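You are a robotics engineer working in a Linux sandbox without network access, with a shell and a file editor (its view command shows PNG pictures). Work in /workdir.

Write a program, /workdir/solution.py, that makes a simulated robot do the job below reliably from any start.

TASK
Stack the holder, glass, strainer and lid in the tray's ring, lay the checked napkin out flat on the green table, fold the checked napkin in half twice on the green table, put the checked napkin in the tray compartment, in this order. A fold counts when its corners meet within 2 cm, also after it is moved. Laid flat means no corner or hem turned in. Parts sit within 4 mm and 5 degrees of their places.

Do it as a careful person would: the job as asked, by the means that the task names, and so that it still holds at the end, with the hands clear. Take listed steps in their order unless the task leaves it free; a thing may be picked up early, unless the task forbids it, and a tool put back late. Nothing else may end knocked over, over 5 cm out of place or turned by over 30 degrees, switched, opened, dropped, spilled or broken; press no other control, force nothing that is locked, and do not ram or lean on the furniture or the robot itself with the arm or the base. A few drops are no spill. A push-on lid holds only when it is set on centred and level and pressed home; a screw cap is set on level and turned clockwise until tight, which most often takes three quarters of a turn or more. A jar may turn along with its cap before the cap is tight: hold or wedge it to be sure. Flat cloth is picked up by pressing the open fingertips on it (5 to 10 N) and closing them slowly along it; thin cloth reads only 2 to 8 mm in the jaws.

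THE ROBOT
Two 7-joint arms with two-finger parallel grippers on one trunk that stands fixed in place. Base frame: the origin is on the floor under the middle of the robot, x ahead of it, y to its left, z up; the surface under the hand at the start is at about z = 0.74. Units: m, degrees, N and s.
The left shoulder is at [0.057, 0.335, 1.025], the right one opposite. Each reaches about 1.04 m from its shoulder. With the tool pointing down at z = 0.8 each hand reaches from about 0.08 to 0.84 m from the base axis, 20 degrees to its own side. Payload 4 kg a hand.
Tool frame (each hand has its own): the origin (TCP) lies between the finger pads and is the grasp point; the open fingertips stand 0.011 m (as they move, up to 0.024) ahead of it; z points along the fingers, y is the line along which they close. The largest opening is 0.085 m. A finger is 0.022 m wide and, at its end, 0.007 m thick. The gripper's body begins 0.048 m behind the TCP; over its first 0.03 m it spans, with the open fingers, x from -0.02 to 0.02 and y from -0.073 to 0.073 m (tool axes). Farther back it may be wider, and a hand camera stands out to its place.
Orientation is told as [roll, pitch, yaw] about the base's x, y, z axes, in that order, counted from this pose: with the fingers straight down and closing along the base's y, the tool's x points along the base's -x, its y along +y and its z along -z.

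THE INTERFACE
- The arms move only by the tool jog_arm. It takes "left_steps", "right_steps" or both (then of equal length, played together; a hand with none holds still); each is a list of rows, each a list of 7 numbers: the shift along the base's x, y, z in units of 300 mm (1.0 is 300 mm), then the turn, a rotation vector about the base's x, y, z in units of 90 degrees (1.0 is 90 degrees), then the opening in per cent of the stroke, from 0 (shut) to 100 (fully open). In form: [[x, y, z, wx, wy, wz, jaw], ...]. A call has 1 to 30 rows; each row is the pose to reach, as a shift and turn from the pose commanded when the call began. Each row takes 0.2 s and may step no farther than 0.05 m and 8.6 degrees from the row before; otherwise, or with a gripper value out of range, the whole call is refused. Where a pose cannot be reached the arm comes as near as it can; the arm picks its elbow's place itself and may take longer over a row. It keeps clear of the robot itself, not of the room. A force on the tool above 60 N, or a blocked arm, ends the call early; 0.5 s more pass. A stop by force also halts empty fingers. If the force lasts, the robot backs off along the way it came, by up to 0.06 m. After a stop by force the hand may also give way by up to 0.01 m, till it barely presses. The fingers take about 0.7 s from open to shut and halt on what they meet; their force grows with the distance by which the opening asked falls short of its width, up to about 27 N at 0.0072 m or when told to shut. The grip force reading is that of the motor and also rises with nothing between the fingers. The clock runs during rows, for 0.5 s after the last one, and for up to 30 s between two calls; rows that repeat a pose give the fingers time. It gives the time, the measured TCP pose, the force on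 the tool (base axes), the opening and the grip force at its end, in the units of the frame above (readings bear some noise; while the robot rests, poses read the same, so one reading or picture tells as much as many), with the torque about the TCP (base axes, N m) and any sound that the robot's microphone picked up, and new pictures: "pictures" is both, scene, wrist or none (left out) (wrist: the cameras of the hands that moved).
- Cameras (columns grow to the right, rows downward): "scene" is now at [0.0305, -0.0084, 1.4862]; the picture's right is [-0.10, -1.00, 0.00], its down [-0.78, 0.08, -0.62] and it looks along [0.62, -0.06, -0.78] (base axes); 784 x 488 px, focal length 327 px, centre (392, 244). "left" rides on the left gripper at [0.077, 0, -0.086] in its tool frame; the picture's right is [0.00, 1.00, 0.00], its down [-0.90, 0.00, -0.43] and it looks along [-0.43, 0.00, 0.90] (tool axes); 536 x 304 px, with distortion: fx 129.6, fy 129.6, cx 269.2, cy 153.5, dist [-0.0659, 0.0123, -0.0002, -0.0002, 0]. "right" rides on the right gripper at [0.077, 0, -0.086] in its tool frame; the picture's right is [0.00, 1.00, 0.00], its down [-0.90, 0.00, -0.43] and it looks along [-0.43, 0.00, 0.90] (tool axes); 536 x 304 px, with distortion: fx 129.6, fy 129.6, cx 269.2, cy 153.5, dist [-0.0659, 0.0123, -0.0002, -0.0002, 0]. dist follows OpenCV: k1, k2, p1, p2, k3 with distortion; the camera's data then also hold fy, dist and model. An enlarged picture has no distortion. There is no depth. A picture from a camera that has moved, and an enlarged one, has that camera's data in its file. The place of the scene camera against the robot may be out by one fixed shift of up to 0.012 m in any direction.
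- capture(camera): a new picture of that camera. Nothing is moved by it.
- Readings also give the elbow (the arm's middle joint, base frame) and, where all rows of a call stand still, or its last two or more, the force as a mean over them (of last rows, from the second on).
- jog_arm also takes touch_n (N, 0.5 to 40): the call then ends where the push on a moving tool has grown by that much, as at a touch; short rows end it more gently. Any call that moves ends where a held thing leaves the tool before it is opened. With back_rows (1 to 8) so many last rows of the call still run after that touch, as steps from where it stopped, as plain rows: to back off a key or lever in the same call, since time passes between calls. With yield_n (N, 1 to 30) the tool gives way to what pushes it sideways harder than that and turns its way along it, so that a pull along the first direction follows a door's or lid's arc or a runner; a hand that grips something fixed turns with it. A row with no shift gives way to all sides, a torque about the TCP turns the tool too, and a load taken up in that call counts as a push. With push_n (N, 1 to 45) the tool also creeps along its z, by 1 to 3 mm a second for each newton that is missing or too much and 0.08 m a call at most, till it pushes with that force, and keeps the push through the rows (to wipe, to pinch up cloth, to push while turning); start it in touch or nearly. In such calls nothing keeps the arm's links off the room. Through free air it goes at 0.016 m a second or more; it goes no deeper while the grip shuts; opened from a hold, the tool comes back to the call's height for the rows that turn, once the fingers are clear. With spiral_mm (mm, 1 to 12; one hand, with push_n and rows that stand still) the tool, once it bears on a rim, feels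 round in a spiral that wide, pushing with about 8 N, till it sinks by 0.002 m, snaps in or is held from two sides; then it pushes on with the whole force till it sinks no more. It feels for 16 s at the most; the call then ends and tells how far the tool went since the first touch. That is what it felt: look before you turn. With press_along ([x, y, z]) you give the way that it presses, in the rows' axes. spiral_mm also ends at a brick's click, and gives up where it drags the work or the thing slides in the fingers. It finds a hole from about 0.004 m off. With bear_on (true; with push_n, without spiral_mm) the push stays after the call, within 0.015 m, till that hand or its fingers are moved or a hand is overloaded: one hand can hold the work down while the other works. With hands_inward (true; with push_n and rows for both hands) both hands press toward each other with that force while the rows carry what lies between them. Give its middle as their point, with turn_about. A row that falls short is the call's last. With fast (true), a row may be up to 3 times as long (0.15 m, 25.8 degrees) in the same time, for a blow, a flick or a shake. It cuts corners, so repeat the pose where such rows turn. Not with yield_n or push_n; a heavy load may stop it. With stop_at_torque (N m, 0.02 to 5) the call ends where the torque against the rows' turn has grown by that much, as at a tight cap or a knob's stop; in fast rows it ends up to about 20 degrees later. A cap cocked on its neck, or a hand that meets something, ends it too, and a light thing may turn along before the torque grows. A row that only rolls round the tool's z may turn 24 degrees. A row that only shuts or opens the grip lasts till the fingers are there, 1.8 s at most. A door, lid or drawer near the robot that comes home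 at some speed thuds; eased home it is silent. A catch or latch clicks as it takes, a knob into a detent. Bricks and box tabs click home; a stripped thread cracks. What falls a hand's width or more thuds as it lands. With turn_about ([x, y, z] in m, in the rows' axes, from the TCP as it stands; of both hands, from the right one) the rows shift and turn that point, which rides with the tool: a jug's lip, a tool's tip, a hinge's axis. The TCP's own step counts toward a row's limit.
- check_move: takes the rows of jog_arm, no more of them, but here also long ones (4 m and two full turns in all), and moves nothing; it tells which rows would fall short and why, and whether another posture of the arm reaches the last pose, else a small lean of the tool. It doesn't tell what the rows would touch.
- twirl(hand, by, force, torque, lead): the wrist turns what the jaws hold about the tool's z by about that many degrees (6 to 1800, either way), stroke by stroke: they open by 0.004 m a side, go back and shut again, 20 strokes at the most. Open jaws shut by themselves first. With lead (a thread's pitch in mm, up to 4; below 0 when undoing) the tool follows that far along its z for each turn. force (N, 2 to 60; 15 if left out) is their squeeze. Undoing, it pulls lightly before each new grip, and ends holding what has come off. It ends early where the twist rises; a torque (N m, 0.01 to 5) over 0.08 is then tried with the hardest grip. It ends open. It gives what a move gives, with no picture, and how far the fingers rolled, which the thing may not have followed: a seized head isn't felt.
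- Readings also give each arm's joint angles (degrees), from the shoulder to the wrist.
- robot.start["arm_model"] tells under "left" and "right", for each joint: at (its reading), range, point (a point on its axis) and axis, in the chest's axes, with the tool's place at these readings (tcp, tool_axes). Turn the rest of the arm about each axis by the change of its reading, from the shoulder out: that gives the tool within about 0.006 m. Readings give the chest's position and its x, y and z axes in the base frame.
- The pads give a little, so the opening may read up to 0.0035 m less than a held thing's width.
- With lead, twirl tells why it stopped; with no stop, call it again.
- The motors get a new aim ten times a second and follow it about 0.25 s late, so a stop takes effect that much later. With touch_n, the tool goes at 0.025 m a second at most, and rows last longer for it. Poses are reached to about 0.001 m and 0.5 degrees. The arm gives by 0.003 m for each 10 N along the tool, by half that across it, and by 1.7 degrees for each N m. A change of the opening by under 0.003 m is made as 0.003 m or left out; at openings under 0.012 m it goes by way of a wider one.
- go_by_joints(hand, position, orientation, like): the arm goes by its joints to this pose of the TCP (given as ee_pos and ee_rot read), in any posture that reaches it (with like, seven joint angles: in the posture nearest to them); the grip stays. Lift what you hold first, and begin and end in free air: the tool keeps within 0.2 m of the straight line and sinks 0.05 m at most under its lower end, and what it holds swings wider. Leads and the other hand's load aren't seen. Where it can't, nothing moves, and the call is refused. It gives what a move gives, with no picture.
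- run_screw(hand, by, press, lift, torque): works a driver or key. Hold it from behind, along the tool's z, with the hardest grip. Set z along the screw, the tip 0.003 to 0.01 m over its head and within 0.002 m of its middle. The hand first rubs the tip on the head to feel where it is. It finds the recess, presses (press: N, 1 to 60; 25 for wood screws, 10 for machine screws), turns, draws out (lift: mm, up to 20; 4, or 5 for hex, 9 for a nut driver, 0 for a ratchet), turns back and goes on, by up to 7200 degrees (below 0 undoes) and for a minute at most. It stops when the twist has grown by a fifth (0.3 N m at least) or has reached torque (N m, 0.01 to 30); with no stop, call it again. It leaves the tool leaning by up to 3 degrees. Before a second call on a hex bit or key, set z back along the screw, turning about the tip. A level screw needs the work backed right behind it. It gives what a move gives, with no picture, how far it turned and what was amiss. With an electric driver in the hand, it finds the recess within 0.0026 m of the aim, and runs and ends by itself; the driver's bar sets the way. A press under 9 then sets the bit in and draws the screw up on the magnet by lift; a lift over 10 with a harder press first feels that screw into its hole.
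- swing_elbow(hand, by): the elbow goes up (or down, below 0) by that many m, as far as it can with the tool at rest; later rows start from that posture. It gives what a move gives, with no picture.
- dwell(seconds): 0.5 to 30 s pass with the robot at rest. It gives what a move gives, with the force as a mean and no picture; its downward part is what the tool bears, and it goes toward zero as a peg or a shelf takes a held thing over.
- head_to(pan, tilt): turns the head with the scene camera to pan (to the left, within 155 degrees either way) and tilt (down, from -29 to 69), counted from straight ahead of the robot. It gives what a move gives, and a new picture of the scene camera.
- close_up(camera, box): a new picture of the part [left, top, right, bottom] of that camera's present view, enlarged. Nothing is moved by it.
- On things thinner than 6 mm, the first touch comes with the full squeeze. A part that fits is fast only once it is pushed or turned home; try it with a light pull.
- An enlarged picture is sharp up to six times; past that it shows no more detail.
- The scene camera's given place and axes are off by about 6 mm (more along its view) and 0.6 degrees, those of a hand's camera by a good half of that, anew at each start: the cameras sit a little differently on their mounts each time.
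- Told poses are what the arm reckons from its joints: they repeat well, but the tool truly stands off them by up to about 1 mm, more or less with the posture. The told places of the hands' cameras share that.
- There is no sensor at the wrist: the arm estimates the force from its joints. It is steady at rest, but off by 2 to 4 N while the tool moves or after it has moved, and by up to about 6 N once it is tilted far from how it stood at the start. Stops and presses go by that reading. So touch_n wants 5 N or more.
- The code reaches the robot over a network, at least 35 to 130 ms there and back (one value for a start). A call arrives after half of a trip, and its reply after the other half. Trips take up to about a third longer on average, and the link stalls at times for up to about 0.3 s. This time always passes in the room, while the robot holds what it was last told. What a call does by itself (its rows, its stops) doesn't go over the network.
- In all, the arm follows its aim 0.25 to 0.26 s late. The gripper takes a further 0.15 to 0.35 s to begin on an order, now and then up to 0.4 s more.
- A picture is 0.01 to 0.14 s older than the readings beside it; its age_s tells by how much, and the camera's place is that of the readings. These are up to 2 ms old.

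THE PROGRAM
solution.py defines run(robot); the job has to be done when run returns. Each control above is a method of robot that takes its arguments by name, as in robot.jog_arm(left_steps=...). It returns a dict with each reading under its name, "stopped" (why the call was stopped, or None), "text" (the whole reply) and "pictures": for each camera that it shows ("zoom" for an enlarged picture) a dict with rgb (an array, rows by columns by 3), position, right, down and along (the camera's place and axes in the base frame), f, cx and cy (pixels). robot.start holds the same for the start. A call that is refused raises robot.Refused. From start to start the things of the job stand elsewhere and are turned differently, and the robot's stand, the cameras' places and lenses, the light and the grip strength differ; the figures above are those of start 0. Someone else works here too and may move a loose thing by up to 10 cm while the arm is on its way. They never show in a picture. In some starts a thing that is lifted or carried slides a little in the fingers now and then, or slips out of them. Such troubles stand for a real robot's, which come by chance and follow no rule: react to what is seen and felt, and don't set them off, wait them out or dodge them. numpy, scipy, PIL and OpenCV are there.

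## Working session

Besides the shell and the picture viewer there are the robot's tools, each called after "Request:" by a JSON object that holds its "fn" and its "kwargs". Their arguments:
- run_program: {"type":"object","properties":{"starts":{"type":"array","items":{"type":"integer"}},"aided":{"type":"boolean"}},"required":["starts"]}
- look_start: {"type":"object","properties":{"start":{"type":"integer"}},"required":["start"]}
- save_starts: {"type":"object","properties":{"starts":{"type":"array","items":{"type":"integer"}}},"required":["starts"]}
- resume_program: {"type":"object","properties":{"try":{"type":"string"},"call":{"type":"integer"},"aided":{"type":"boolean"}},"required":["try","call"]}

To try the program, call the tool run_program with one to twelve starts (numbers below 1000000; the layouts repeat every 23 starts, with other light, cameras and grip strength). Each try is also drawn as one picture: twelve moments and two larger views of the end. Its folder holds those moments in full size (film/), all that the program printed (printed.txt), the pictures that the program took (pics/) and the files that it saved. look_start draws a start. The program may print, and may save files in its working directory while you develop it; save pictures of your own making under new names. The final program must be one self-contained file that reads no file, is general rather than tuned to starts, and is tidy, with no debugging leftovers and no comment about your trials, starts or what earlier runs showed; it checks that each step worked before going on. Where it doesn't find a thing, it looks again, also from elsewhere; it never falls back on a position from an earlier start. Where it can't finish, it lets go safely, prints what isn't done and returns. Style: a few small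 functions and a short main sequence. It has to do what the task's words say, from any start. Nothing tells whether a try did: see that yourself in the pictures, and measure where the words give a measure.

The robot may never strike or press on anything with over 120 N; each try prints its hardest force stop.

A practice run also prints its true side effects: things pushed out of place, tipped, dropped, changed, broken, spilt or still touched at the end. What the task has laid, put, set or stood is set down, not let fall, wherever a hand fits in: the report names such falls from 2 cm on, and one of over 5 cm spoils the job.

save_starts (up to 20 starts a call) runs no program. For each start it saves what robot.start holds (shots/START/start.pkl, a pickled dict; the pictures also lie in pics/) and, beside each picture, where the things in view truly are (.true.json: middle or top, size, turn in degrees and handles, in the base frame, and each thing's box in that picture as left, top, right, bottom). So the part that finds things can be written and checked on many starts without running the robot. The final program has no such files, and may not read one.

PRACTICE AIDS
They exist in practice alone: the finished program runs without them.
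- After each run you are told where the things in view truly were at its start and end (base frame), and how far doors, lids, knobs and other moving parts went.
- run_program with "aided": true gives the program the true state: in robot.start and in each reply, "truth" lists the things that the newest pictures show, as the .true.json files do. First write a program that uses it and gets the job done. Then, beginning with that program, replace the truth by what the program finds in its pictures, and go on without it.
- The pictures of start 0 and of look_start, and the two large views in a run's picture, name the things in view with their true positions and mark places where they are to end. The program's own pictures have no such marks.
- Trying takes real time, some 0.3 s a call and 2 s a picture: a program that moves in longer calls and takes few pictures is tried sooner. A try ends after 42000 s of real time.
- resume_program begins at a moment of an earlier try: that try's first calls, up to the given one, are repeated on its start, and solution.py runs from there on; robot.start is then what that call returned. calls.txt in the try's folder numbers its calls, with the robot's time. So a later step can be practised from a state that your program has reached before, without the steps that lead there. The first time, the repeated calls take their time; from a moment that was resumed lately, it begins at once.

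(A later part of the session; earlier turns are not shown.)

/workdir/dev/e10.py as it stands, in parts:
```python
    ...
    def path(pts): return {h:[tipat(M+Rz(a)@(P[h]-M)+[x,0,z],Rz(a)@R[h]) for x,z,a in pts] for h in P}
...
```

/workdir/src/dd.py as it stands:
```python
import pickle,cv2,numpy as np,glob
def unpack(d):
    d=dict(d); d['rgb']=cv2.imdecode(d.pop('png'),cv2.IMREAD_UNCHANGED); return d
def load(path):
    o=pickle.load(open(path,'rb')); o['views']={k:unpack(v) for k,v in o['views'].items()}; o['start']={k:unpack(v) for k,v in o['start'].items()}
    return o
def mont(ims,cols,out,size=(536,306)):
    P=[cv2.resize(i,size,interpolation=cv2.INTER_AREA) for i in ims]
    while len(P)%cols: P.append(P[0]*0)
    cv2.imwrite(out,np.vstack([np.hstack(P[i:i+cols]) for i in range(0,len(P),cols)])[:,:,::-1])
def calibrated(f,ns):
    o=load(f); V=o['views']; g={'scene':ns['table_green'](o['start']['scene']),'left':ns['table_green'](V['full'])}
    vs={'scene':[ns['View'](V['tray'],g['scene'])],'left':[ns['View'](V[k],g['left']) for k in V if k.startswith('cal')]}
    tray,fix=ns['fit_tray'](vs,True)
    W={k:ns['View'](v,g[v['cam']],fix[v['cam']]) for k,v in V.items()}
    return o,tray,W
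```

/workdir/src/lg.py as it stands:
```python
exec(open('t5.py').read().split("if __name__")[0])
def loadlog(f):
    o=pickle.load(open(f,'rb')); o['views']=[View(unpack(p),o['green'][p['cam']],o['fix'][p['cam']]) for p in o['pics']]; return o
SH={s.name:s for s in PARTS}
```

```bash
cd /workdir/dev; echo ------; cat lib.py; echo ------; cat e2.py; echo -----; cat e12.py
```

```text
------
import numpy as np, cv2, time, pickle
from scipy.spatial.transform import Rotation as Rot, Slerp
DOWN=np.diag([-1.,1.,-1.])
SH={'left':np.array([0.057,0.335,1.025]),'right':np.array([0.057,-0.335,1.025])}
def unit(v):
    v=np.asarray(v,float); return v/np.linalg.norm(v)
def ori(yaw,pitch=0,roll=0):
    """pitch>0: fingers lean toward the camera side"""
    return Rot.from_euler('z',yaw,degrees=True).as_matrix()@DOWN@Rot.from_euler('YX',[pitch,roll],degrees=True).as_matrix()
class Bot:
    def __init__(s,robot):
        s.tm=[]; s.r=robot; s.last=robot.start; s.jaw={h:min(100,robot.start[h+'_gripper_width']/0.085*100) for h in SH}
    def note(s,r):
        if 'left_ee_pos' in r: s.last=r
        return r
    def pose(s,h):
        return np.array(s.last[h+'_ee_pos']), Rot.from_euler('xyz',s.last[h+'_ee_rot'],degrees=True).as_matrix()@DOWN
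    def go(s,paths,step=0.045,turn=8.,**kw):
        """paths: hand -> list of (p,R,jaw) ; None keeps"""
        tr={}; cur={h:(*s.pose(h),s.jaw[h]) for h in paths}
        for h in paths: tr[h]=[]
        for k in range(len(next(iter(paths.values())))):
            nx={}
            for h in paths:
                w=list(paths[h][k])+[None]*3
                nx[h]=tuple(cur[h][i] if w[i] is None else (np.array(w[i],float) if i<2 else w[i]) for i in range(3))
            n=max(max(np.linalg.norm(nx[h][0]-cur[h][0])/step,np.degrees(Rot.from_matrix(nx[h][1]@cur[h][1].T).magnitude())/turn) for h in paths)
            n=max(1,int(np.ceil(n-1e-6)))
            for h in paths:
                rv=Rot.from_matrix(nx[h][1]@cur[h][1].T).as_rotvec()
                for i in range(1,n+1):
                    t=i/n
                    tr[h].append((cur[h][0]+t*(nx[h][0]-cur[h][0]),Rot.from_rotvec(rv*t).as_matrix()@cur[h][1],cur[h][2]+t*(nx[h][2]-cur[h][2])))
            cur=nx
        N=len(next(iter(tr.values()))); i=0
        while i<N:
            base={h:s.pose(h) for h in tr}
            j=i
            while j<min(N,i+30) and all(Rot.from_matrix(tr[h][j][1]@base[h][1].T).magnitude()<3.0 for h in tr): j+=1
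            a={h+'_steps':[[*map(float,(p-base[h][0])/0.3),*map(float,Rot.from_matrix(R@base[h][1].T).as_rotvec()/(np.pi/2)),float(np.clip(g,0,100))] for p,R,g in tr[h][i:j]] for h in tr}
            t0=time.time(); ts=s.last["time_s"]; r=s.note(s.r.jog_arm(**a,**kw)); s.tm.append((j-i,round(r["time_s"]-ts,1),round(time.time()-t0,1)))
            for h in tr: s.jaw[h]=tr[h][j-1][2]
            for l in r['text'].split('\n'):
                if 'reach' in l or 'sound' in l: print('   !',l[:200])
            i=j
            if r['stopped']: print('   stopped:',r['stopped'][:90]); break
        return r
    def mv(s,h,p=None,R=None,jaw=None,**kw): return s.go({h:[(p,R,jaw)]},**kw)
    def show(s,h,tag=''):
        l=s.last; print(f"{tag} t={l['time_s']} {h} p={l[h+'_ee_pos']} r={l[h+'_ee_rot']} F={l[h+'_force']} w={l[h+'_gripper_width']} g={l[h+'_gripper_force']} q={l[h+'_joint angles']}")
    def zoom(s,P,half=0.25,name=None):
        c=s.r.start['pictures'].get('scene') if not hasattr(s,'cam') else s.cam
        if c is None: c=s.cam=s.r.capture(camera='scene')['pictures']['scene']
        d=np.array(P)-c['position']; z=d@c['along']; u=c['cx']+c['f']*d@c['right']/z; v=c['cy']+c['f']*d@c['down']/z; h=half*c['f']/z
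        r=s.r.close_up(camera='scene',box=[int(max(0,u-h*1.3)),int(max(0,v-h*.81)),int(min(784,u+h*1.3)),int(min(488,v+h*.81))])
        if name: cv2.imwrite(name+'.png',r['pictures']['zoom']['rgb'][:,:,::-1])
        return r
def truth(r): return {t['name']:t for t in r.get('truth',[])}
def nap(b,P,name=None,half=0.25):
    r=b.zoom(P,half,name); t=truth(r).get('checked napkin')
    if t is None: print(name,'no napkin'); return None
    c=np.array(t['own_corners'])
    print(name,'corners',c.tolist(),'sides',np.round(np.linalg.norm(c-np.roll(c,-1,0),axis=1),3).tolist(),{k:v for k,v in t.items() if k not in('name','corners','own_corners','box')})
    return c

LAY={0: [0.632, -0.328], 1: [0.562, -0.107], 2: [0.634, -0.294], 3: [0.639, -0.208], 4: [0.623, -0.239], 5: [0.629, -0.196], 6: [0.642, -0.208], 7: [0.581, -0.125], 8: [0.64, -0.091], 9: [0.666, -0.23], 10: [0.713, -0.197], 11: [0.706, -0.291], 12: [0.677, -0.258], 13: [0.675, -0.157], 14: [0.684, -0.291], 15: [0.603, -0.328], 16: [0.626, -0.146], 17: [0.685, -0.264], 18: [0.634, -0.264], 19: [0.518, -0.161], 20: [0.615, -0.303], 21: [0.604, -0.194], 22: [0.597, -0.297]}
def layout(robot):
    c=truth(robot.start)['checked napkin']['centre'][:2]
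    return min(LAY,key=lambda s:np.hypot(LAY[s][0]-c[0],LAY[s][1]-c[1]))
def tip(jaw):
    w=jaw/100*0.085
    return 0.011+0.0135*(1-(w/0.085)**2.2)
def lean(h,p,yaw):
    """tool with given yaw, leaned away from the shoulder just enough to reach"""
    d=(np.array(p)-SH[h])*[1,1,0]; r=np.linalg.norm(d); a=np.arcsin(np.clip((r-0.68)/0.333,0,0.8))
    return Rot.from_rotvec(np.cross(unit(d),[0,0,1])*a).as_matrix()@ori(yaw)
def at(p,R,jaw,z):
    """pose that puts the fingertips' lowest edge at height z over point p"""
    q=np.array([p[0],p[1],z])-R[:,2]*tip(jaw); q[2]+=abs(R[2,0])*0.011+abs(R[2,1])*(0.007+jaw/100*0.0425)
    return (q,R,jaw)
def Ry(a): return Rot.from_euler('y',a,degrees=True).as_matrix()
def Rx(a): return Rot.from_euler('x',a,degrees=True).as_matrix()
def Rz(a): return Rot.from_euler('z',a,degrees=True).as_matrix()
def wrist(b,h,name):
    r=b.r.close_up(camera=h,box=[200,130,340,230]); cv2.imwrite(name+'.png',r['pictures']['zoom']['rgb'][:,:,::-1])
def pinch(b,jobs,jaw=45,f=7,n=6):
    """jobs: hand->(p,R)"""
    b.go({h:[at(p,R,jaw,0.80),at(p,R,jaw,0.744)] for h,(p,R) in jobs.items()})
    b.go({h:[(None,None,None)]*3+[(None,None,j) for j in np.linspace(jaw,0,n+1)[1:]]+[(None,None,0)]*3 for h in jobs},push_n=f,press_along=[0,0,-1])
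    for h in jobs: b.show(h,'pinched')
def tipat(p,R,jaw=0): return (np.array(p)-R[:,2]*tip(0),R,jaw)
def pinch2(b,jobs,jaw=42,f=7,n=6):
    """jobs: hand->(p,R,inward); inner finger stays put"""
    b.go({h:[at(p,R,jaw,0.79),at(p,R,jaw,0.743)] for h,(p,R,d) in jobs.items()})
    w=jaw/100*0.085
    b.go({h:[(None,None,None)]*2+[(b.pose(h)[0]+d*w/2*t,None,jaw*(1-t)) for t in np.linspace(0,1,n+1)[1:]]+[(None,None,0)]*3 for h,(p,R,d) in jobs.items()},push_n=f,press_along=[0,0,-1])
    for h in jobs: b.show(h,'pinched')
def pinch3(b,jobs,jaw=42,f=7,n=6):
    b.go({h:[at(p,R,jaw,0.79),at(p,R,jaw,0.743)] for h,(p,R) in jobs.items()})
    b.go({h:[(None,None,None)]*2+[(None,None,jaw*(1-t)) for t in np.linspace(0,1,n+1)[1:]]+[(None,None,0)]*3 for h in jobs},push_n=f,press_along=[0,0,-1])
    for h in jobs: b.show(h,'pinched')
def pinch3(b,jobs,jaw=42,f=7,n=6,hi=0.79):
    b.go({h:[at(p,R,jaw,hi),at(p,R,jaw,0.744)] for h,(p,R) in jobs.items()})
    b.go({h:[(None,None,None)]*2+[(b.pose(h)[0]+R[:,0]*[1,1,0]*0.0006*(i%2),None,jaw*(1-t)) for i,t in enumerate(list(np.linspace(0,1,n+1)[1:])+[1,1,1],1)] for h,(p,R) in jobs.items()},push_n=f,press_along=[0,0,-1])
    for h in jobs: b.show(h,'pinched')
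def pinch4(b,jobs,jaw=80,f=18,n=12):
    b.go({h:[at(p,R,jaw,0.78),at(p,R,jaw,0.745)] for h,(p,R) in jobs.items()})
    b.go({h:[(None,None,None)]*2+[(b.pose(h)[0]+R[:,0]*[1,1,0]*0.0006*(i%2),None,jaw*(1-t)) for i,t in enumerate(list(np.linspace(0,1,n+1)[1:])+[1,1,1,1,1],1)] for h,(p,R) in jobs.items()},push_n=f,press_along=[0,0,-1])
    for h in jobs: b.show(h,'pinched')
def letgo(b,d,jaw=30):
    d=np.array(d,float)
    b.go({h:[(b.pose(h)[0]+d*0.001*i,None,j) for i,j in enumerate([jaw/2,jaw,jaw,jaw],1)]+[(b.pose(h)[0]+d*0.03+[0,0,0.04],),(b.pose(h)[0]+[0,0.2 if h=='left' else -0.2,0.15],)] for h in SH})
def pinch5(b,jobs,f=8,n=8):
    # jobs: h->(p,R,jaw,shift)
    b.go({h:[at(p,R,jaw,0.77),at(p,R,jaw,0.744)] for h,(p,R,jaw,s) in jobs.items()})
    b.go({h:[(None,None,None)]*2+[(b.pose(h)[0]+np.array(s)*t+R[:,0]*[1,1,0]*0.0015*(i%2),None,jaw*(1-t)) for i,t in enumerate(list(np.linspace(0,1,n+1)[1:])+[1,1,1,1],1)] for h,(p,R,jaw,s) in jobs.items()},push_n=f,press_along=[0,0,-1])
    for h in jobs: b.show(h,'pinched')
def rays(c,uv):
    uv=np.asarray(uv,float); return c['along']+((uv[...,:1]-c['cx'])*c['right']+(uv[...,1:]-c['cy'])*c['down'])/c['f']
def onplane(c,uv,z):
    d=rays(c,uv); return c['position']+d*((z-c['position'][2])/d[...,2:])
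def project(c,P):
    d=np.asarray(P)-c['position']; z=d@c['along']; return np.stack([c['cx']+c['f']*(d@c['right'])/z,c['cy']+c['f']*(d@c['down'])/z],-1)
def outline(b,C,name=None):
    r=b.zoom(C,0.27,name); c=r['pictures']['zoom']; T=truth(r)['checked napkin']; tc=np.array(T['own_corners'])
    print(name,'corners',tc.tolist(),'sides',np.round(np.linalg.norm(tc-np.roll(tc,-1,0),axis=1),3).tolist(),'diag',np.round(np.linalg.norm(tc[:2]-tc[2:],axis=1),3),T['top_z'],T['lies_open'])
    im=cv2.GaussianBlur(c['rgb'].astype(np.float32),(0,0),0.8)+4; a=np.log(im[...,0]/im[...,1]); a-=np.percentile(a,25)
    m=cv2.morphologyEx((a>0.17).astype(np.uint8),cv2.MORPH_OPEN,np.ones((3,3)))
    u=project(c,T['centre'])
    cs=[k for k in cv2.findContours(m,cv2.RETR_EXTERNAL,cv2.CHAIN_APPROX_NONE)[0] if cv2.pointPolygonTest(k,(float(u[0]),float(u[1])),False)>0]
    return onplane(c,cs[0][:,0],0.741)+b.off,tc
def quad(o):
    box=cv2.boxPoints(cv2.minAreaRect(o[:,:2].astype(np.float32))); m=box.mean(0); Q=[]
    for p in box:
        d=unit(unit(p-box[np.argsort(np.linalg.norm(box-p,axis=1))[1]])+unit(p-box[np.argsort(np.linalg.norm(box-p,axis=1))[2]]))
        Q.append(o[np.argmax(o[:,:2]@d)])
    return np.array(Q)
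def across(o,M,u):
    """outline points where line M+t*u crosses it (low, high)"""
    n=np.array([-u[1],u[0],0]); s=o[np.abs((o-M)@n)<0.015]; t=(s-M)@u
    return M+u*np.median(t[t<0]), M+u*np.median(t[t>0])
def head(v): return np.degrees(np.arctan2(v[1],v[0]))
def dirv(a): return np.array([np.cos(np.radians(a)),np.sin(np.radians(a)),0])
def reach(h,p,R):
    """lean R about the tip p toward feasibility"""
    for a in range(0,50):
        d=unit((p-SH[h])*[1,1,0]); Q=Rot.from_rotvec(np.cross(d,[0,0,1])*np.radians(a)).as_matrix()@R
        if np.linalg.norm(p-Q[:,2]*0.334-SH[h])<0.70: break
    return Q
def edgeat(p,R,jaw,z):
    """lowest fingertip edge over p"""
    s=-np.sign(R[2,0]) if abs(R[2,0])>0.03 else 0
    return (np.array([p[0],p[1],z])-R[:,2]*tip(jaw)-s*R[:,0]*0.011,R,jaw)
def pinch6(b,jobs,f=8,n=7):
    # jobs: h->(p,R,jaw,shift)
    b.go({h:[edgeat(p,R,jaw,0.775),edgeat(p,R,jaw,0.744)] for h,(p,R,jaw,s) in jobs.items()})
    def drift(R,jaw,t): return R[:,2]*[1,1,0]*(tip(jaw)-tip(jaw*(1-t)))
    b.go({h:[(None,None,None)]*2+[(b.pose(h)[0]+np.array(s)*t+drift(R,jaw,t)+R[:,0]*[1,1,0]*0.0015*(i%2-.5),None,jaw*(1-t)) for i,t in enumerate(list(np.linspace(0,1,n+1)[1:])+[1,1],1)] for h,(p,R,jaw,s) in jobs.items()},push_n=f,press_along=[0,0,-1])
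    for k in range(3):
        w=[b.last[h+'_gripper_width'] for h in jobs]
        b.note(b.r.dwell(seconds=0.5))
        if all(abs(b.last[h+'_gripper_width']-x)<0.0003 for h,x in zip(jobs,w)): break
    for h in jobs: b.show(h,'pinched')
def carry(b,ref,pts,step=0.035):
    """ref: h->(tip,R); pts: (mid xy, z, u heading)"""
    M=(ref['left'][0]+ref['right'][0])/2; a0=head(ref['right'][0]-ref['left'][0]); P={}
    for h,(p,R) in ref.items():
        P[h]=[]
        for m,z,a in pts:
            q=np.array([m[0],m[1],0.74+z])+Rz(a-a0)@(p-M)*[1,1,0]; P[h].append(tipat(q,reach(h,q,Rz(a-a0)@R)))
    b.go(P,step=step)
def held(b): return {h:(b.pose(h)[0]+b.pose(h)[1][:,2]*tip(0),b.pose(h)[1]) for h in SH}
def hanglay(b,end,a,tag,jaw=30,z0=0.0):
    ref=held(b); M=(ref['left'][0]+ref['right'][0])/2; a0=head(ref['right'][0]-ref['left'][0]); n=dirv(a+90)
    carry(b,ref,[(M,0.03,a0),(M,0.175,a0)])
    nap(b,M+[0,0,.08],tag+'h'); b.show('left'); b.show('right')
    carry(b,ref,[(end+n*0.19,0.175+z0,a),(end+n*0.155,0.14+z0,a),(end+n*0.08,0.08+z0,a),(end,0.012+z0,a)])
    b.show('left'); b.show('right')
    letgo(b,-n,jaw)
def corners(b,C,name):
    r=b.zoom(C,0.27,name); T=truth(r)['checked napkin']; tc=np.array(T['own_corners'])
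    print(name,'corners',tc.tolist(),'sides',np.round(np.linalg.norm(tc-np.roll(tc,-1,0),axis=1),3).tolist(),'diag',np.round(np.linalg.norm(tc[:2]-tc[2:],axis=1),3),T['top_z'],T['lies_open'])
    return tc
def carry2(b,ref,pts,step=0.035):
    """pts: (mid xy, z, u heading, roll): roll leans the body toward the lay direction (left of u)"""
    M=(ref['left'][0]+ref['right'][0])/2; a0=head(ref['right'][0]-ref['left'][0]); P={}
    for h,(p,R) in ref.items():
        P[h]=[]
        for m,z,a,ro in pts:
            q=np.array([m[0],m[1],0.74+z])+Rz(a-a0)@(p-M)*[1,1,0]
            P[h].append(tipat(q,reach(h,q,Rot.from_rotvec(-dirv(a)*np.radians(ro)).as_matrix()@Rz(a-a0)@R)))
    b.go(P,step=step)
def pinch7(b,jobs,f=8,jaws=(1,.86,.72,.58,.44,.3,0,0,0)):
    # jobs: h->(p,R,jaw)
    b.go({h:[edgeat(p,R,jaw,0.775),edgeat(p,R,jaw,0.744)] for h,(p,R,jaw) in jobs.items()})
    def drift(R,jaw,t): return R[:,2]*[1,1,0]*(tip(jaw)-tip(jaw*t))
    b.go({h:[(None,None,None)]*2+[(b.pose(h)[0]+drift(R,jaw,t)+R[:,0]*[1,1,0]*0.0015*(i%2-.5),None,jaw*t) for i,t in enumerate(jaws[1:],1)] for h,(p,R,jaw) in jobs.items()},push_n=f,press_along=[0,0,-1])
    for k in range(3):
        if all(b.last[h+'_gripper_force']>25 for h in jobs): break
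        b.note(b.r.dwell(seconds=0.5))
    for h in jobs: b.show(h,'pinched')
def pinch7(b,jobs,f=8,jaws=(.85,.7,.55,.4,.25)):
    # jobs: h->(p,R,jaw)
    b.go({h:[edgeat(p,R,jaw,0.775),edgeat(p,R,jaw,0.744)] for h,(p,R,jaw) in jobs.items()})
    def drift(R,jaw,t): return R[:,2]*[1,1,0]*(tip(jaw)-tip(jaw*t))
    b.go({h:[(None,None,None)]*2+[(b.pose(h)[0]+drift(R,jaw,t)+R[:,0]*[1,1,0]*0.0015*(i%2-.5),None,jaw*t) for i,t in enumerate(jaws,1)]+[(None,None,0)] for h,(p,R,jaw) in jobs.items()},push_n=f,press_along=[0,0,-1])
    for h in jobs: b.show(h,'pinched')
def arch(b,jobs,f=8,j0=90,j1=45,n=7,dbg=None):
    # jobs: h->(p,R)
    b.go({h:[edgeat(p,R,j0,0.775),edgeat(p,R,j0,0.744)] for h,(p,R) in jobs.items()})
    b.go({h:[(None,None,None)]*2+[(b.pose(h)[0]+R[:,2]*(tip(j0)-tip(j))+R[:,0]*[1,1,0]*0.001*(i%2-.5),None,j) for i,j in enumerate(list(np.linspace(j0,j1,n+1)[1:])+[j1],1)] for h,(p,R) in jobs.items()},push_n=f,press_along=[0,0,-1])
    for h in jobs: b.show(h,'arched')
    if dbg: dbg()
    b.go({h:[(b.pose(h)[0]+[0,0,0.005],None,j1*0.6),(b.pose(h)[0]+[0,0,0.007],None,j1*0.3),(None,None,0)] for h in jobs})
    for h in jobs: b.show(h,'shut')
def firm(b,hs):
    for k in range(2):
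        weak=[h for h in hs if b.last[h+'_gripper_force']<30]
        if not weak: break
        b.go({h:[(b.pose(h)[0]+[0,0,0.001],None,12),(None,None,0)] for h in weak})
        for h in weak: b.show(h,'again')
------
def pressdrag(b,jobs,jaw=0,f=6):
    """jobs: hand->(from,to)"""
    R={h:lean(h,max(j,key=lambda p:np.linalg.norm(p[:2]-SH[h][:2])),-180+np.degrees(np.arctan2(*(j[0]-SH[h])[1::-1]))) for h,j in jobs.items()}
    b.go({h:[at(j[0],R[h],jaw,0.80),at(j[0],R[h],jaw,0.745)] for h,j in jobs.items()})
    b.go({h:[(None,None,None)]*4 for h in jobs},push_n=f,press_along=[0,0,-1])
    for h in jobs: b.show(h,'pressed')
    b.go({h:[(b.pose(h)[0]+(j[1]-j[0])*[1,1,0],)] for h,j in jobs.items()},step=0.015,push_n=f,press_along=[0,0,-1])
    for h in jobs: b.show(h,'dragged')
    b.go({h:[(b.pose(h)[0]+[0,0,0.06],)] for h in jobs})
def inset(c,i,d=0.02):
    return c[i]+d*(unit(c[(i+1)%4]-c[i])+unit(c[i-1]-c[i]))
def run(robot):
    b=Bot(robot); t0=time.time(); L=layout(robot)
    T=truth(robot.start); c=np.array(T['checked napkin']['own_corners']); C=c.mean(0)
    xn=T['green table']['top'][0]-0.34+0.04; yl=T['tea tray']['centre'][1]-0.118-0.04
    t=np.array([[xn,yl,.74],[xn,yl-.3,.74],[xn+.3,yl-.3,.74],[xn+.3,yl,.74]]); C=t.mean(0); print(t)
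    b.go({'left':[([0.45,0.2,0.95],ori(-100),0),([0.45,0.1,0.95],ori(-210),0)],'right':[([0.45,-0.25,0.95],ori(-80),0),([0.42,-0.3,0.95],ori(-160),0)]})
    if L==3:
        pressdrag(b,{'left':(inset(c,0),inset(t,0)),'right':(inset(c,1),inset(t,1))})
    else:
        pressdrag(b,{'right':(inset(c,1),inset(t,1))})
        c=nap(b,C,'a0')
        pressdrag(b,{'left':(inset(c,0),inset(t,0))})
    c=nap(b,C,'a')
    pressdrag(b,{'left':(inset(c,3),inset(t,3)),'right':(inset(c,2),inset(t,2))})
    b.go({'left':[([0.45,0.2,0.95],ori(-210))],'right':[([0.4,-0.55,0.95],ori(-180))]})
    c=nap(b,C,'b')
    print('real',time.time()-t0,b.tm)
-----
def run(robot):
    b=Bot(robot); t0=time.time(); b.off=np.array([0.0139,0.0026,0])
    C=np.array([0.56,-0.2,0.74])
    o,c=outline(b,C,'flat')
    ml=(c[0]+c[3])/2; mr=(c[1]+c[2])/2; u=unit((mr-ml)*[1,1,0]); n=dirv(head(u)+90); a=head(n)
    L,R=across(o,(ml+mr)/2,u); print(L,R,ml,mr)
    RL=ori(-270+a,12); RR=ori(-270+a,-12)
    b.go({'left':[([0.55,0.0,0.85],RL,42)],'right':[([0.5,-0.38,0.85],RR,42)]})
    pinch6(b,{'left':(L+u*0.005,RL,42,[0,0,0]),'right':(R-u*0.005,RR,42,[0,0,0])})
    c=corners(b,C,'p'); ref=held(b); wrist(b,'left','l0'); wrist(b,'right','r0')
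    print('left',(c[[0,3]]-ref['left'][0])@n,'right',(c[[1,2]]-ref['right'][0])@n)
    M=(ref['left'][0]+ref['right'][0])/2; a0=head(u)
    end=np.array([0.375+0.04+0.158,-0.023-0.06,0.74]); d=dirv(90)
    carry2(b,ref,[(M,0.03,a0,0),(M,0.175,a0,0)])
    corners(b,C,'h')
    carry2(b,ref,[((M+end-d*0.19)/2,0.175,a0/2,10),(end-d*0.19,0.175,0,25)])
    corners(b,C,'h2'); b.show('left'); b.show('right')
    carry2(b,ref,[(end-d*0.155,0.14,0,25),(end-d*0.08,0.08,0,25),(end,0.012,0,25)])
    corners(b,C,'laid'); b.show('left'); b.show('right')
    b.go({h:[(b.pose(h)[0]+d*0.001*i+[0,0,0.001*i],None,j) for i,j in enumerate([15,30,30,30],1)]+[(b.pose(h)[0]+d*0.03+[0,0,0.04],),(b.pose(h)[0]+[0,0.2 if h=='left' else -0.2,0.15],)] for h in SH})
    outline(b,C,'f1')
    print('real',time.time()-t0,b.tm)
```

```bash
cd /workdir/dev; cat e17.py; echo ------; cat e19.py; echo; echo -----; cd ../src; cat t5.py t7.py; ls ../shots ../shots/3 ../shots/3/pics; ls ../runs/025_start26
```

```text
def run(robot):
    b=Bot(robot); t0=time.time(); b.off=np.array([0.0139,0.0026,0])
    C=np.array([0.56,-0.2,0.74])
    o,c=outline(b,C,'f1')
    mn=(c[0]+c[3])/2; mf=(c[1]+c[2])/2; n=unit((mf-mn)*[1,1,0]); a=head(n); u=dirv(a-90)
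    L,R=across(o,(mn+mf)/2-u*0.07,u); print(L,R)
    RL=ori(-270+a,20); RR=ori(-270+a,-10)
    b.go({'left':[([0.55,-0.03,0.86],RL,90)],'right':[([0.57,-0.24,0.85],RR,90)]})
    def dbg(): corners(b,C,'arch'); wrist(b,'left','l1'); wrist(b,'right','r1')
    arch(b,{'left':(L+u*0.008,RL),'right':(R-u*0.013,RR)},dbg=dbg)
    c=corners(b,C,'p'); ref=held(b); wrist(b,'left','l2'); wrist(b,'right','r2')
    print('right',(c-ref['right'][0])@n)
    M=(ref['left'][0]+ref['right'][0])/2; a0=head(u)
    end=np.array([0.375+0.08,M[1]-0.02,0.74]); d=dirv(180)
    carry2(b,ref,[(M,0.03,a0,0),(M,0.175,a0,0)])
    c=corners(b,C,'h'); b.show('left'); b.show('right'); wrist(b,'right','r3')
    if np.ptp(c[:,2])>0.05 or c[:,2].min()<0.745: return
    carry2(b,ref,[(end-d*0.19,0.175,-90,0),(end-d*0.155,0.14,-90,5),(end-d*0.08,0.08,-90,5),(end,0.012,-90,5)])
    corners(b,C,'laid'); b.show('left'); b.show('right')
    b.go({h:[(b.pose(h)[0]+d*0.001*i+[0,0,0.001*i],None,j) for i,j in enumerate([15,30,30,30],1)]+[(b.pose(h)[0]+d*0.02+[0,0,0.04],),(b.pose(h)[0]+[0,0.2 if h=='left' else -0.2,0.15],)] for h in SH})
    outline(b,C,'f2')
    print('real',time.time()-t0,b.tm)
------
def run(robot):
    b=Bot(robot); t0=time.time(); b.off=np.array([0.0139,0.0026,0])
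    C=np.array([0.56,-0.2,0.74])
    o,c=outline(b,C,'f1')
    mn=(c[0]+c[3])/2; mf=(c[1]+c[2])/2; n=unit((mf-mn)*[1,1,0]); a=head(n); u=dirv(a-90)
    L,R=across(o,(mn+mf)/2-u*0.07,u); print(L,R)
    RL=ori(-270+a,20); RR=ori(-270+a,-10); j0=74
    b.go({'left':[([0.55,-0.03,0.86],RL,j0)],'right':[([0.57,-0.24,0.85],RR,j0)]})
    jobs={'left':(L+u*0.008,RL),'right':(R-u*0.013,RR)}
    def tq(): print('   torque',[b.last[h+'_wrist_torque'] for h in SH])
    b.go({h:[edgeat(p,R,j0,0.775),edgeat(p,R,j0,0.744)] for h,(p,R) in jobs.items()}); tq()
    for k,js in enumerate(([74,74,74,66,58,50,50],[50,42,34,26,26],[26,18,0])):
        r=b.go({h:[(b.pose(h)[0]+R[:,2]*(tip(js[0])-tip(j))+R[:,0]*[1,1,0]*0.001*(i%2)*(j>0),None,j) for i,j in enumerate(js[1:],1)] for h,(p,R) in jobs.items()},push_n=9,press_along=[0,0,-1])
        for h in jobs: b.show(h,'stage')
        tq(); c=corners(b,C,'s%d'%k); wrist(b,'left','l%d'%k); wrist(b,'right','r%d'%k)
    print(r['text'])
    ref=held(b)
    print('right',(c-ref['right'][0])@n)
    M=(ref['left'][0]+ref['right'][0])/2; a0=head(u)
    carry2(b,ref,[(M,0.03,a0,0),(M,0.175,a0,0)])
    c=corners(b,C,'h'); b.show('left'); b.show('right'); wrist(b,'right','r3')
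    print('real',time.time()-t0,b.tm)

-----
exec(open('core.py').read()); exec(open('see.py').read()); exec(open('parts.py').read())
import sys,time; from dd import *
np.set_printoptions(precision=4,suppress=True,linewidth=150)
NAMES={'holder':'glass holder','glass':'tea glass','strainer':'tea strainer','lid':'strainer lid'}
def draw(v,sh,foot,ax,n=400,half=0.06):
    c=foot+ax*sh.height/2; u=v.project(c); s=half*v.f/norm(c-v.position); k=n/(2*s)
    M=np.array([[k,0,n/2-k*u[0]],[0,k,n/2-k*u[1]]]); im=(cv2.warpAffine(v.image,M,(n,n),flags=cv2.INTER_CUBIC)*[100,120,100]).clip(0,255).astype(np.uint8).copy()
    d=v.position-foot; e=unit(d-(d@ax)*ax); P=sh.marks@np.array([e,np.cross(ax,e),ax,foot])
    for u,kd in zip(v.project(P)*k+M[:,2],sh.kind): cv2.circle(im,tuple(map(int,u.round())),1,[(255,0,255),(0,255,255),(255,255,0)][int(kd)],-1)
    return im
if __name__=='__main__':
  ims=[]
  for f in sys.argv[1:]:
    o,tray,W=calibrated(f,globals()); T=o['truth0']
    for sh in PARTS:
        n=NAMES[sh.name]; t=time.time(); vs=[W['s '+n],W['w0 '+n]]
        F,A=resting_poses(sh,np.array(T[n]['centre'])+[0.004,-0.003,0],0.016,(0,10,20,30,40,88,95)); foot,ax,sc=refine(sh,vs,F,A)
        print(n,len(F),foot+ax*sh.height/2,T[n]['centre'],round(angle(ax,UP),1),T[n]['tilt'],round(float(sc),3),'low',round(float(foot[2]+sh.lowest(ax)),4),round(time.time()-t,1))
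        ims+=[draw(v,sh,foot,ax) for v in vs]
  mont(ims,4,'/tmp/a.png',(400,400))
exec(open('lg.py').read())
o=loadlog(sys.argv[1]); ims=[]
for n in o['notes']:
    if n['tag'] in sys.argv[2].split(','):
        for k in ((1,) if n['tag']=='found' else (2,1)):
            ims.append(draw(o['views'][n['n']-k],SH[n['name']],n['foot'],n['axis'])); cv2.putText(ims[-1],n['tag'],(3,14),0,.5,(255,255,255))
mont(ims[:20],4,'/tmp/a.png',(400,400))
../shots:
0
1
10
11
12
13
14
15
16
17
18
19
2
20
21
22
3
4
5
6
7
8
9

../shots/3:
pics
start.pkl

../shots/3/pics:
000_left.json
000_left.png
000_left.true.json
000_right.json
000_right.png
000_right.true.json
000_scene.json
000_scene.png
000_scene.true.json
calls.txt
film
film.png
log.pkl
pics
printed.txt
solution.py
```

View /workdir/runs/025_start26/film.png

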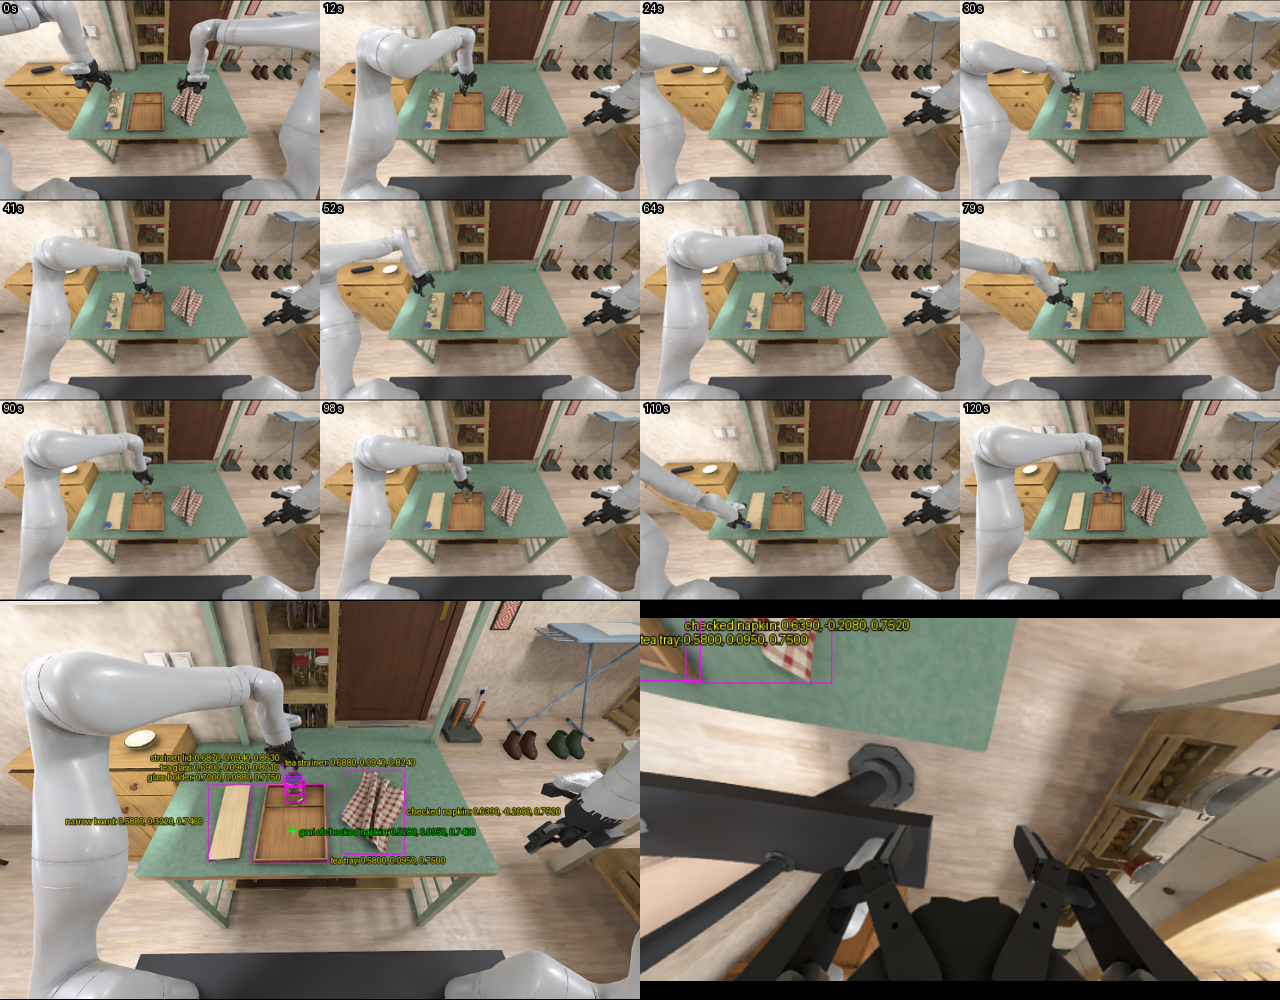

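```bash
cd /workdir/runs; cat 023_start3/printed.txt | cut -c1-330; ls 023_start3 021_start3 016_start3; cat ../shots/3/pics/000_scene.true.json | python3 -c "
import json,sys
for t in json.load(sys.stdin): print(t)"
```

```text
f1 corners [[0.407, -0.216, 0.741], [0.722, -0.223, 0.741], [0.733, -0.213, 0.742], [0.416, -0.22, 0.741]] sides [0.315, 0.015, 0.317, 0.01] diag [0.326 0.306] 0.759 0.52
[ 0.5695     -0.06941638  0.74125   ] [ 0.5695     -0.22608062  0.74125   ]
   torque [[0.33, 0.01, -0.08], [0.38, 0.06, -0.09]]
stage t=51.6 left p=[0.5723, -0.0824, 0.7657] r=[-0.9, 20.6, 90.0] F=[1.6, -2.5, 10.0] w=0.0412 g=1.7 q=[13.2, 62.7, -37.1, 72.5, 23.3, 40.7, 44.3]
stage t=51.6 right p=[0.5705, -0.2058, 0.7655] r=[0.1, -9.8, 90.0] F=[-0.8, -0.6, 10.2] w=0.0416 g=1.8 q=[7.6, 47.7, -0.3, 91.5, -14.8, 40.5, -86.5]
   torque [[0.42, -0.1, -0.12], [-0.06, 0.48, 0.23]]
s0 corners [[0.421, -0.218, 0.741], [0.713, -0.224, 0.741], [0.724, -0.214, 0.742], [0.429, -0.221, 0.741]] sides [0.292, 0.015, 0.295, 0.009] diag [0.303 0.284] 0.76 0.48
stage t=53.2 left p=[0.5728, -0.0816, 0.7673] r=[-1.2, 20.6, 89.8] F=[1.1, -2.3, 8.8] w=0.0212 g=2.1 q=[13.1, 62.5, -37.1, 72.7, 23.4, 40.7, 44.4]
stage t=53.2 right p=[0.5705, -0.2063, 0.7674] r=[0.0, -9.8, 90.0] F=[-2.9, -0.4, 9.6] w=0.0224 g=1.8 q=[7.6, 47.4, -0.3, 91.7, -14.8, 40.5, -86.5]
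   torque [[0.4, -0.13, -0.05], [0.08, 0.1, 0.15]]
s1 corners [[0.43, -0.217, 0.741], [0.703, -0.226, 0.741], [0.715, -0.214, 0.742], [0.438, -0.219, 0.741]] sides [0.273, 0.017, 0.277, 0.008] diag [0.285 0.265] 0.766 0.45
stage t=55.3 left p=[0.571, -0.0819, 0.7674] r=[-0.7, 20.5, 89.5] F=[0.4, -3.1, 9.5] w=0.0028 g=18.8 q=[13.1, 62.7, -37.4, 72.3, 23.2, 41.4, 44.9]
stage t=55.3 right p=[0.5726, -0.2055, 0.7682] r=[-0.7, -10.2, 90.1] F=[0.0, 1.1, 8.1] w=0.0032 g=16.2 q=[7.2, 47.3, -0.6, 92.0, -15.1, 39.7, -86.0]
   torque [[0.44, 0.13, -0.07], [0.19, -0.03, 0.09]]
s2 corners [[0.435, -0.217, 0.741], [0.692, -0.233, 0.741], [0.714, -0.215, 0.741], [0.437, -0.214, 0.741]] sides [0.257, 0.028, 0.277, 0.004] diag [0.279 0.256] 0.764 0.44
time_s: 55.3
left_ee_pos: [0.571, -0.0819, 0.7674]
left_ee_rot: [-0.7, 20.5, 89.5]
left_force: [0.4, -3.1, 9.5]
left_wrist_torque: [0.44, 0.13, -0.07]
left_gripper_width: 0.0028
left_gripper_force: 18.8
left_joint angles: [13.1, 62.7, -37.4, 72.3, 23.2, 41.4, 44.9]
left_elbow: [0.4239, 0.2521, 1.2209]
right_ee_pos: [0.5726, -0.2055, 0.7682]
right_ee_rot: [-0.7, -10.2, 90.1]
right_force: [0.0, 1.1, 8.1]
right_wrist_torque: [0.19, -0.03, 0.09]
right_gripper_width: 0.0032
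right_gripper_force: 16.2
right_joint angles: [7.2, 47.3, -0.6, 92.0, -15.1, 39.7, -86.0]
right_elbow: [0.3671, -0.2969, 1.31]
left joints allow a turn about the tool's z of: [150.0, -270.0]
right joints allow a turn about the tool's z of: [120.0, -320.0]
chest position: [-0.0004, 0.0002, 1.025]
chest axes: [[1.0, 0.0, 0.0003], [0.0, 1.0, -0.0001], [-0.0003, 0.0001, 1.0]]
head pan, tilt: [0.9, 50.8]
right [-0.13789174  0.11910826  0.14110826 -0.13589174]
h corners [[0.56, -0.208, 0.77], [0.586, -0.232, 0.789], [0.574, -0.214, 0.763], [0.56, -0.206, 0.765]] sides [0.04, 0.034, 0.016, 0.005] diag [0.017 0.044] 0.928 0.07
 t=57.2 left p=[0.5704, -0.0799, 0.9327] r=[-0.1, 20.1, 89.2] F=[0.4, -3.7, 1.8] w=0.0028 g=18.9 q=[12.7, 51.2, -41.8, 62.6, 17.7, 62.0, 45.9]
 t=57.2 right p=[0.5684, -0.2061, 0.9332] r=[-0.2, -10.3, 89.1] F=[-1.5, 1.9, -0.4] w=0.0032 g=15.7 q=[9.3, 33.0, 2.9, 83.5, -13.2, 62.6, -91.8]
real 178.36164927482605 [(12, 3.9, 13.2), (3, 1.1, 7.1), (6, 2.4, 32.7), (4, 1.6, 21.5), (2, 2.1, 38.9), (6, 1.9, 36.3)]
016_start3:
calls.txt
f1.png
film
film.png
flat.png
h.png
h2.png
l0.png
laid.png
m.png
p.png
pics
printed.txt
r0.png
solution.py

021_start3:
arch.png
calls.txt
f1.png
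f2.png
film
film.png
h.png
l1.png
l2.png
laid.png
m.png
p.png
pics
printed.txt
r1.png
r2.png
r3.png
solution.py

023_start3:
calls.txt
f1.png
film
film.png
h.png
l0.png
l1.png
l2.png
m.png
pics
printed.txt
r0.png
r1.png
r2.png
r3.png
s0.png
s1.png
s2.png
solution.py
time_s
things
```

```bash
cd /workdir/runs; python3 -c "
import sys; sys.path.insert(0,'../src')
from dd import *
fs=['016_start3/flat.png','016_start3/p.png','016_start3/h.png','016_start3/laid.png','023_start3/f1.png','023_start3/s2.png','023_start3/h.png','021_start3/laid.png','021_start3/f2.png']
mont([cv2.imread(f)[:,:,::-1] for f in fs],3,'/tmp/a.png',(600,374))"; python3 -c "
import json
for t in json.load(open('../shots/3/pics/000_scene.true.json'))['things']: print(t)"; cat 016_start3/printed.txt | cut -c1-260
```

```text
{'name': 'glass holder', 'centre': [0.725, 0.345, 0.781], 'size': [0.091, 0.065, 0.057], 'yaw': -28.0, 'tilt': 0, 'foot_top_z': [0.752, 0.809], 'box': [261, 200, 288, 229]}
{'name': 'tea glass', 'centre': [0.616, 0.324, 0.795], 'size': [0.062, 0.06, 0.085], 'yaw': -86.0, 'tilt': 0, 'foot_top_z': [0.752, 0.837], 'box': [258, 221, 289, 258]}
{'name': 'tea strainer', 'centre': [0.533, 0.319, 0.783], 'size': [0.065, 0.065, 0.062], 'yaw': -86.0, 'tilt': 0, 'foot_top_z': [0.752, 0.814], 'box': [255, 252, 282, 283]}
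{'name': 'strainer lid', 'centre': [0.447, 0.345, 0.766], 'size': [0.058, 0.058, 0.029], 'yaw': 120.0, 'tilt': 0, 'foot_top_z': [0.752, 0.781], 'box': [241, 293, 266, 315]}
{'name': 'checked napkin', 'centre': [0.639, -0.208, 0.752], 'corners': [[0.575, -0.076, 0.749], [0.441, -0.213, 0.741], [0.71, -0.338, 0.743], [0.837, -0.195, 0.741]], 'top_z': 0.779, 'own_corners': [[0.576, -0.089, 0.74], [0.441, -0.213, 0.741], [0.714, -0.323, 0.741], [0.837, -0.195, 0.741]], 'lies_open': 0.56, 'box': [426, 207, 514, 313]}
{'name': 'green table', 'top': [0.715, 0.01, 0.74], 'size': [1.14, 0.68], 'yaw': -90.0}
{'name': 'tray compartment', 'top': [0.528, 0.095, 0.746], 'size': [0.22, 0.216], 'yaw': -90.0}
{'name': 'narrow board', 'centre': [0.588, 0.322, 0.746], 'size': [0.1, 0.33, 0.012], 'yaw': -86.0, 'tilt': 0, 'foot_top_z': [0.74, 0.752], 'box': [245, 215, 304, 317]}
{'name': 'tea tray', 'centre': [0.58, 0.095, 0.75], 'size': [0.236, 0.336, 0.02], 'yaw': -90.0, 'tilt': 0, 'foot_top_z': [0.74, 0.76], 'box': [306, 215, 407, 323]}
flat corners [[0.417, -0.037, 0.741], [0.401, -0.35, 0.741], [0.713, -0.36, 0.741], [0.72, -0.048, 0.741]] sides [0.313, 0.312, 0.312, 0.303] diag [0.438 0.439] 0.753 0.96
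[ 0.56811781 -0.05288556  0.741     ] [ 0.55694039 -0.35661981  0.741     ] [ 0.5685 -0.0425  0.741 ] [ 0.557 -0.355  0.741]
pinched t=32.5 left p=[0.5684, -0.0654, 0.7671] r=[-0.2, 12.1, 87.9] F=[-0.3, -1.8, 8.7] w=0.002 g=44.1 q=[26.5, 58.1, -13.3, 68.3, 1.4, 47.9, 58.2]
pinched t=32.5 right p=[0.56, -0.3457, 0.7672] r=[-0.2, -12.2, 87.8] F=[-1.6, 0.6, 8.4] w=0.0016 g=44.3 q=[-2.7, 46.7, 10.8, 94.9, -29.2, 44.4, -59.9]
p corners [[0.438, -0.034, 0.741], [0.417, -0.35, 0.741], [0.697, -0.367, 0.741], [0.707, -0.05, 0.741]] sides [0.317, 0.281, 0.317, 0.269] diag [0.422 0.417] 0.761 0.89
left [-0.13155273  0.13785371] right [-0.14283901  0.13759676]
h corners [[0.561, -0.039, 0.778], [0.54, -0.348, 0.766], [0.546, -0.357, 0.77], [0.586, -0.047, 0.771]] sides [0.31, 0.012, 0.313, 0.027] diag [0.318 0.305] 0.921 0.13
h2 corners [[0.408, -0.272, 0.786], [0.716, -0.302, 0.774], [0.728, -0.284, 0.784], [0.417, -0.278, 0.774]] sides [0.31, 0.024, 0.311, 0.016] diag [0.32 0.3 ] 0.927 0.13
 t=38.4 left p=[0.4338, -0.2633, 0.938] r=[25.1, 11.4, -175.6] F=[0.0, -0.5, 2.3] w=0.0016 g=44.1 q=[62.0, 40.6, 10.3, 74.5, -15.8, 38.9, -47.6]
 t=38.4 right p=[0.708, -0.2638, 0.9374] r=[22.5, 3.7, 174.5] F=[0.0, 0.4, -0.5] w=0.0016 g=43.2 q=[15.4, 57.4, -2.2, 37.9, 24.0, 90.3, -24.0]
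laid corners [[0.406, -0.214, 0.741], [0.723, -0.222, 0.741], [0.733, -0.212, 0.742], [0.415, -0.218, 0.741]] sides [0.317, 0.014, 0.318, 0.01] diag [0.327 0.308] 0.761 0.51
 t=41.4 left p=[0.4324, -0.0726, 0.7724] r=[25.5, 10.9, -175.2] F=[1.2, -1.0, 2.1] w=0.0016 g=43.7 q=[30.0, 44.3, -16.5, 112.9, -18.9, -1.5, -22.7]
 t=41.4 right p=[0.7046, -0.0759, 0.7751] r=[15.2, 9.6, 174.6] F=[-2.6, 0.2, -1.6] w=0.0016 g=43.8 q=[28.6, 69.6, -2.4, 39.4, 21.1, 73.2, -42.6]
f1 corners [[0.407, -0.216, 0.741], [0.722, -0.223, 0.741], [0.733, -0.213, 0.742], [0.416, -0.22, 0.741]] sides [0.315, 0.015, 0.317, 0.01] diag [0.326 0.306] 0.759 0.52
real 277.375529050827 [(12, 4.5, 18.8), (3, 1.3, 7.8), (11, 3.2, 49.7), (6, 2.0, 28.5), (13, 3.9, 57.7), (8, 3.0, 47.0), (11, 2.8, 25.3)]
```

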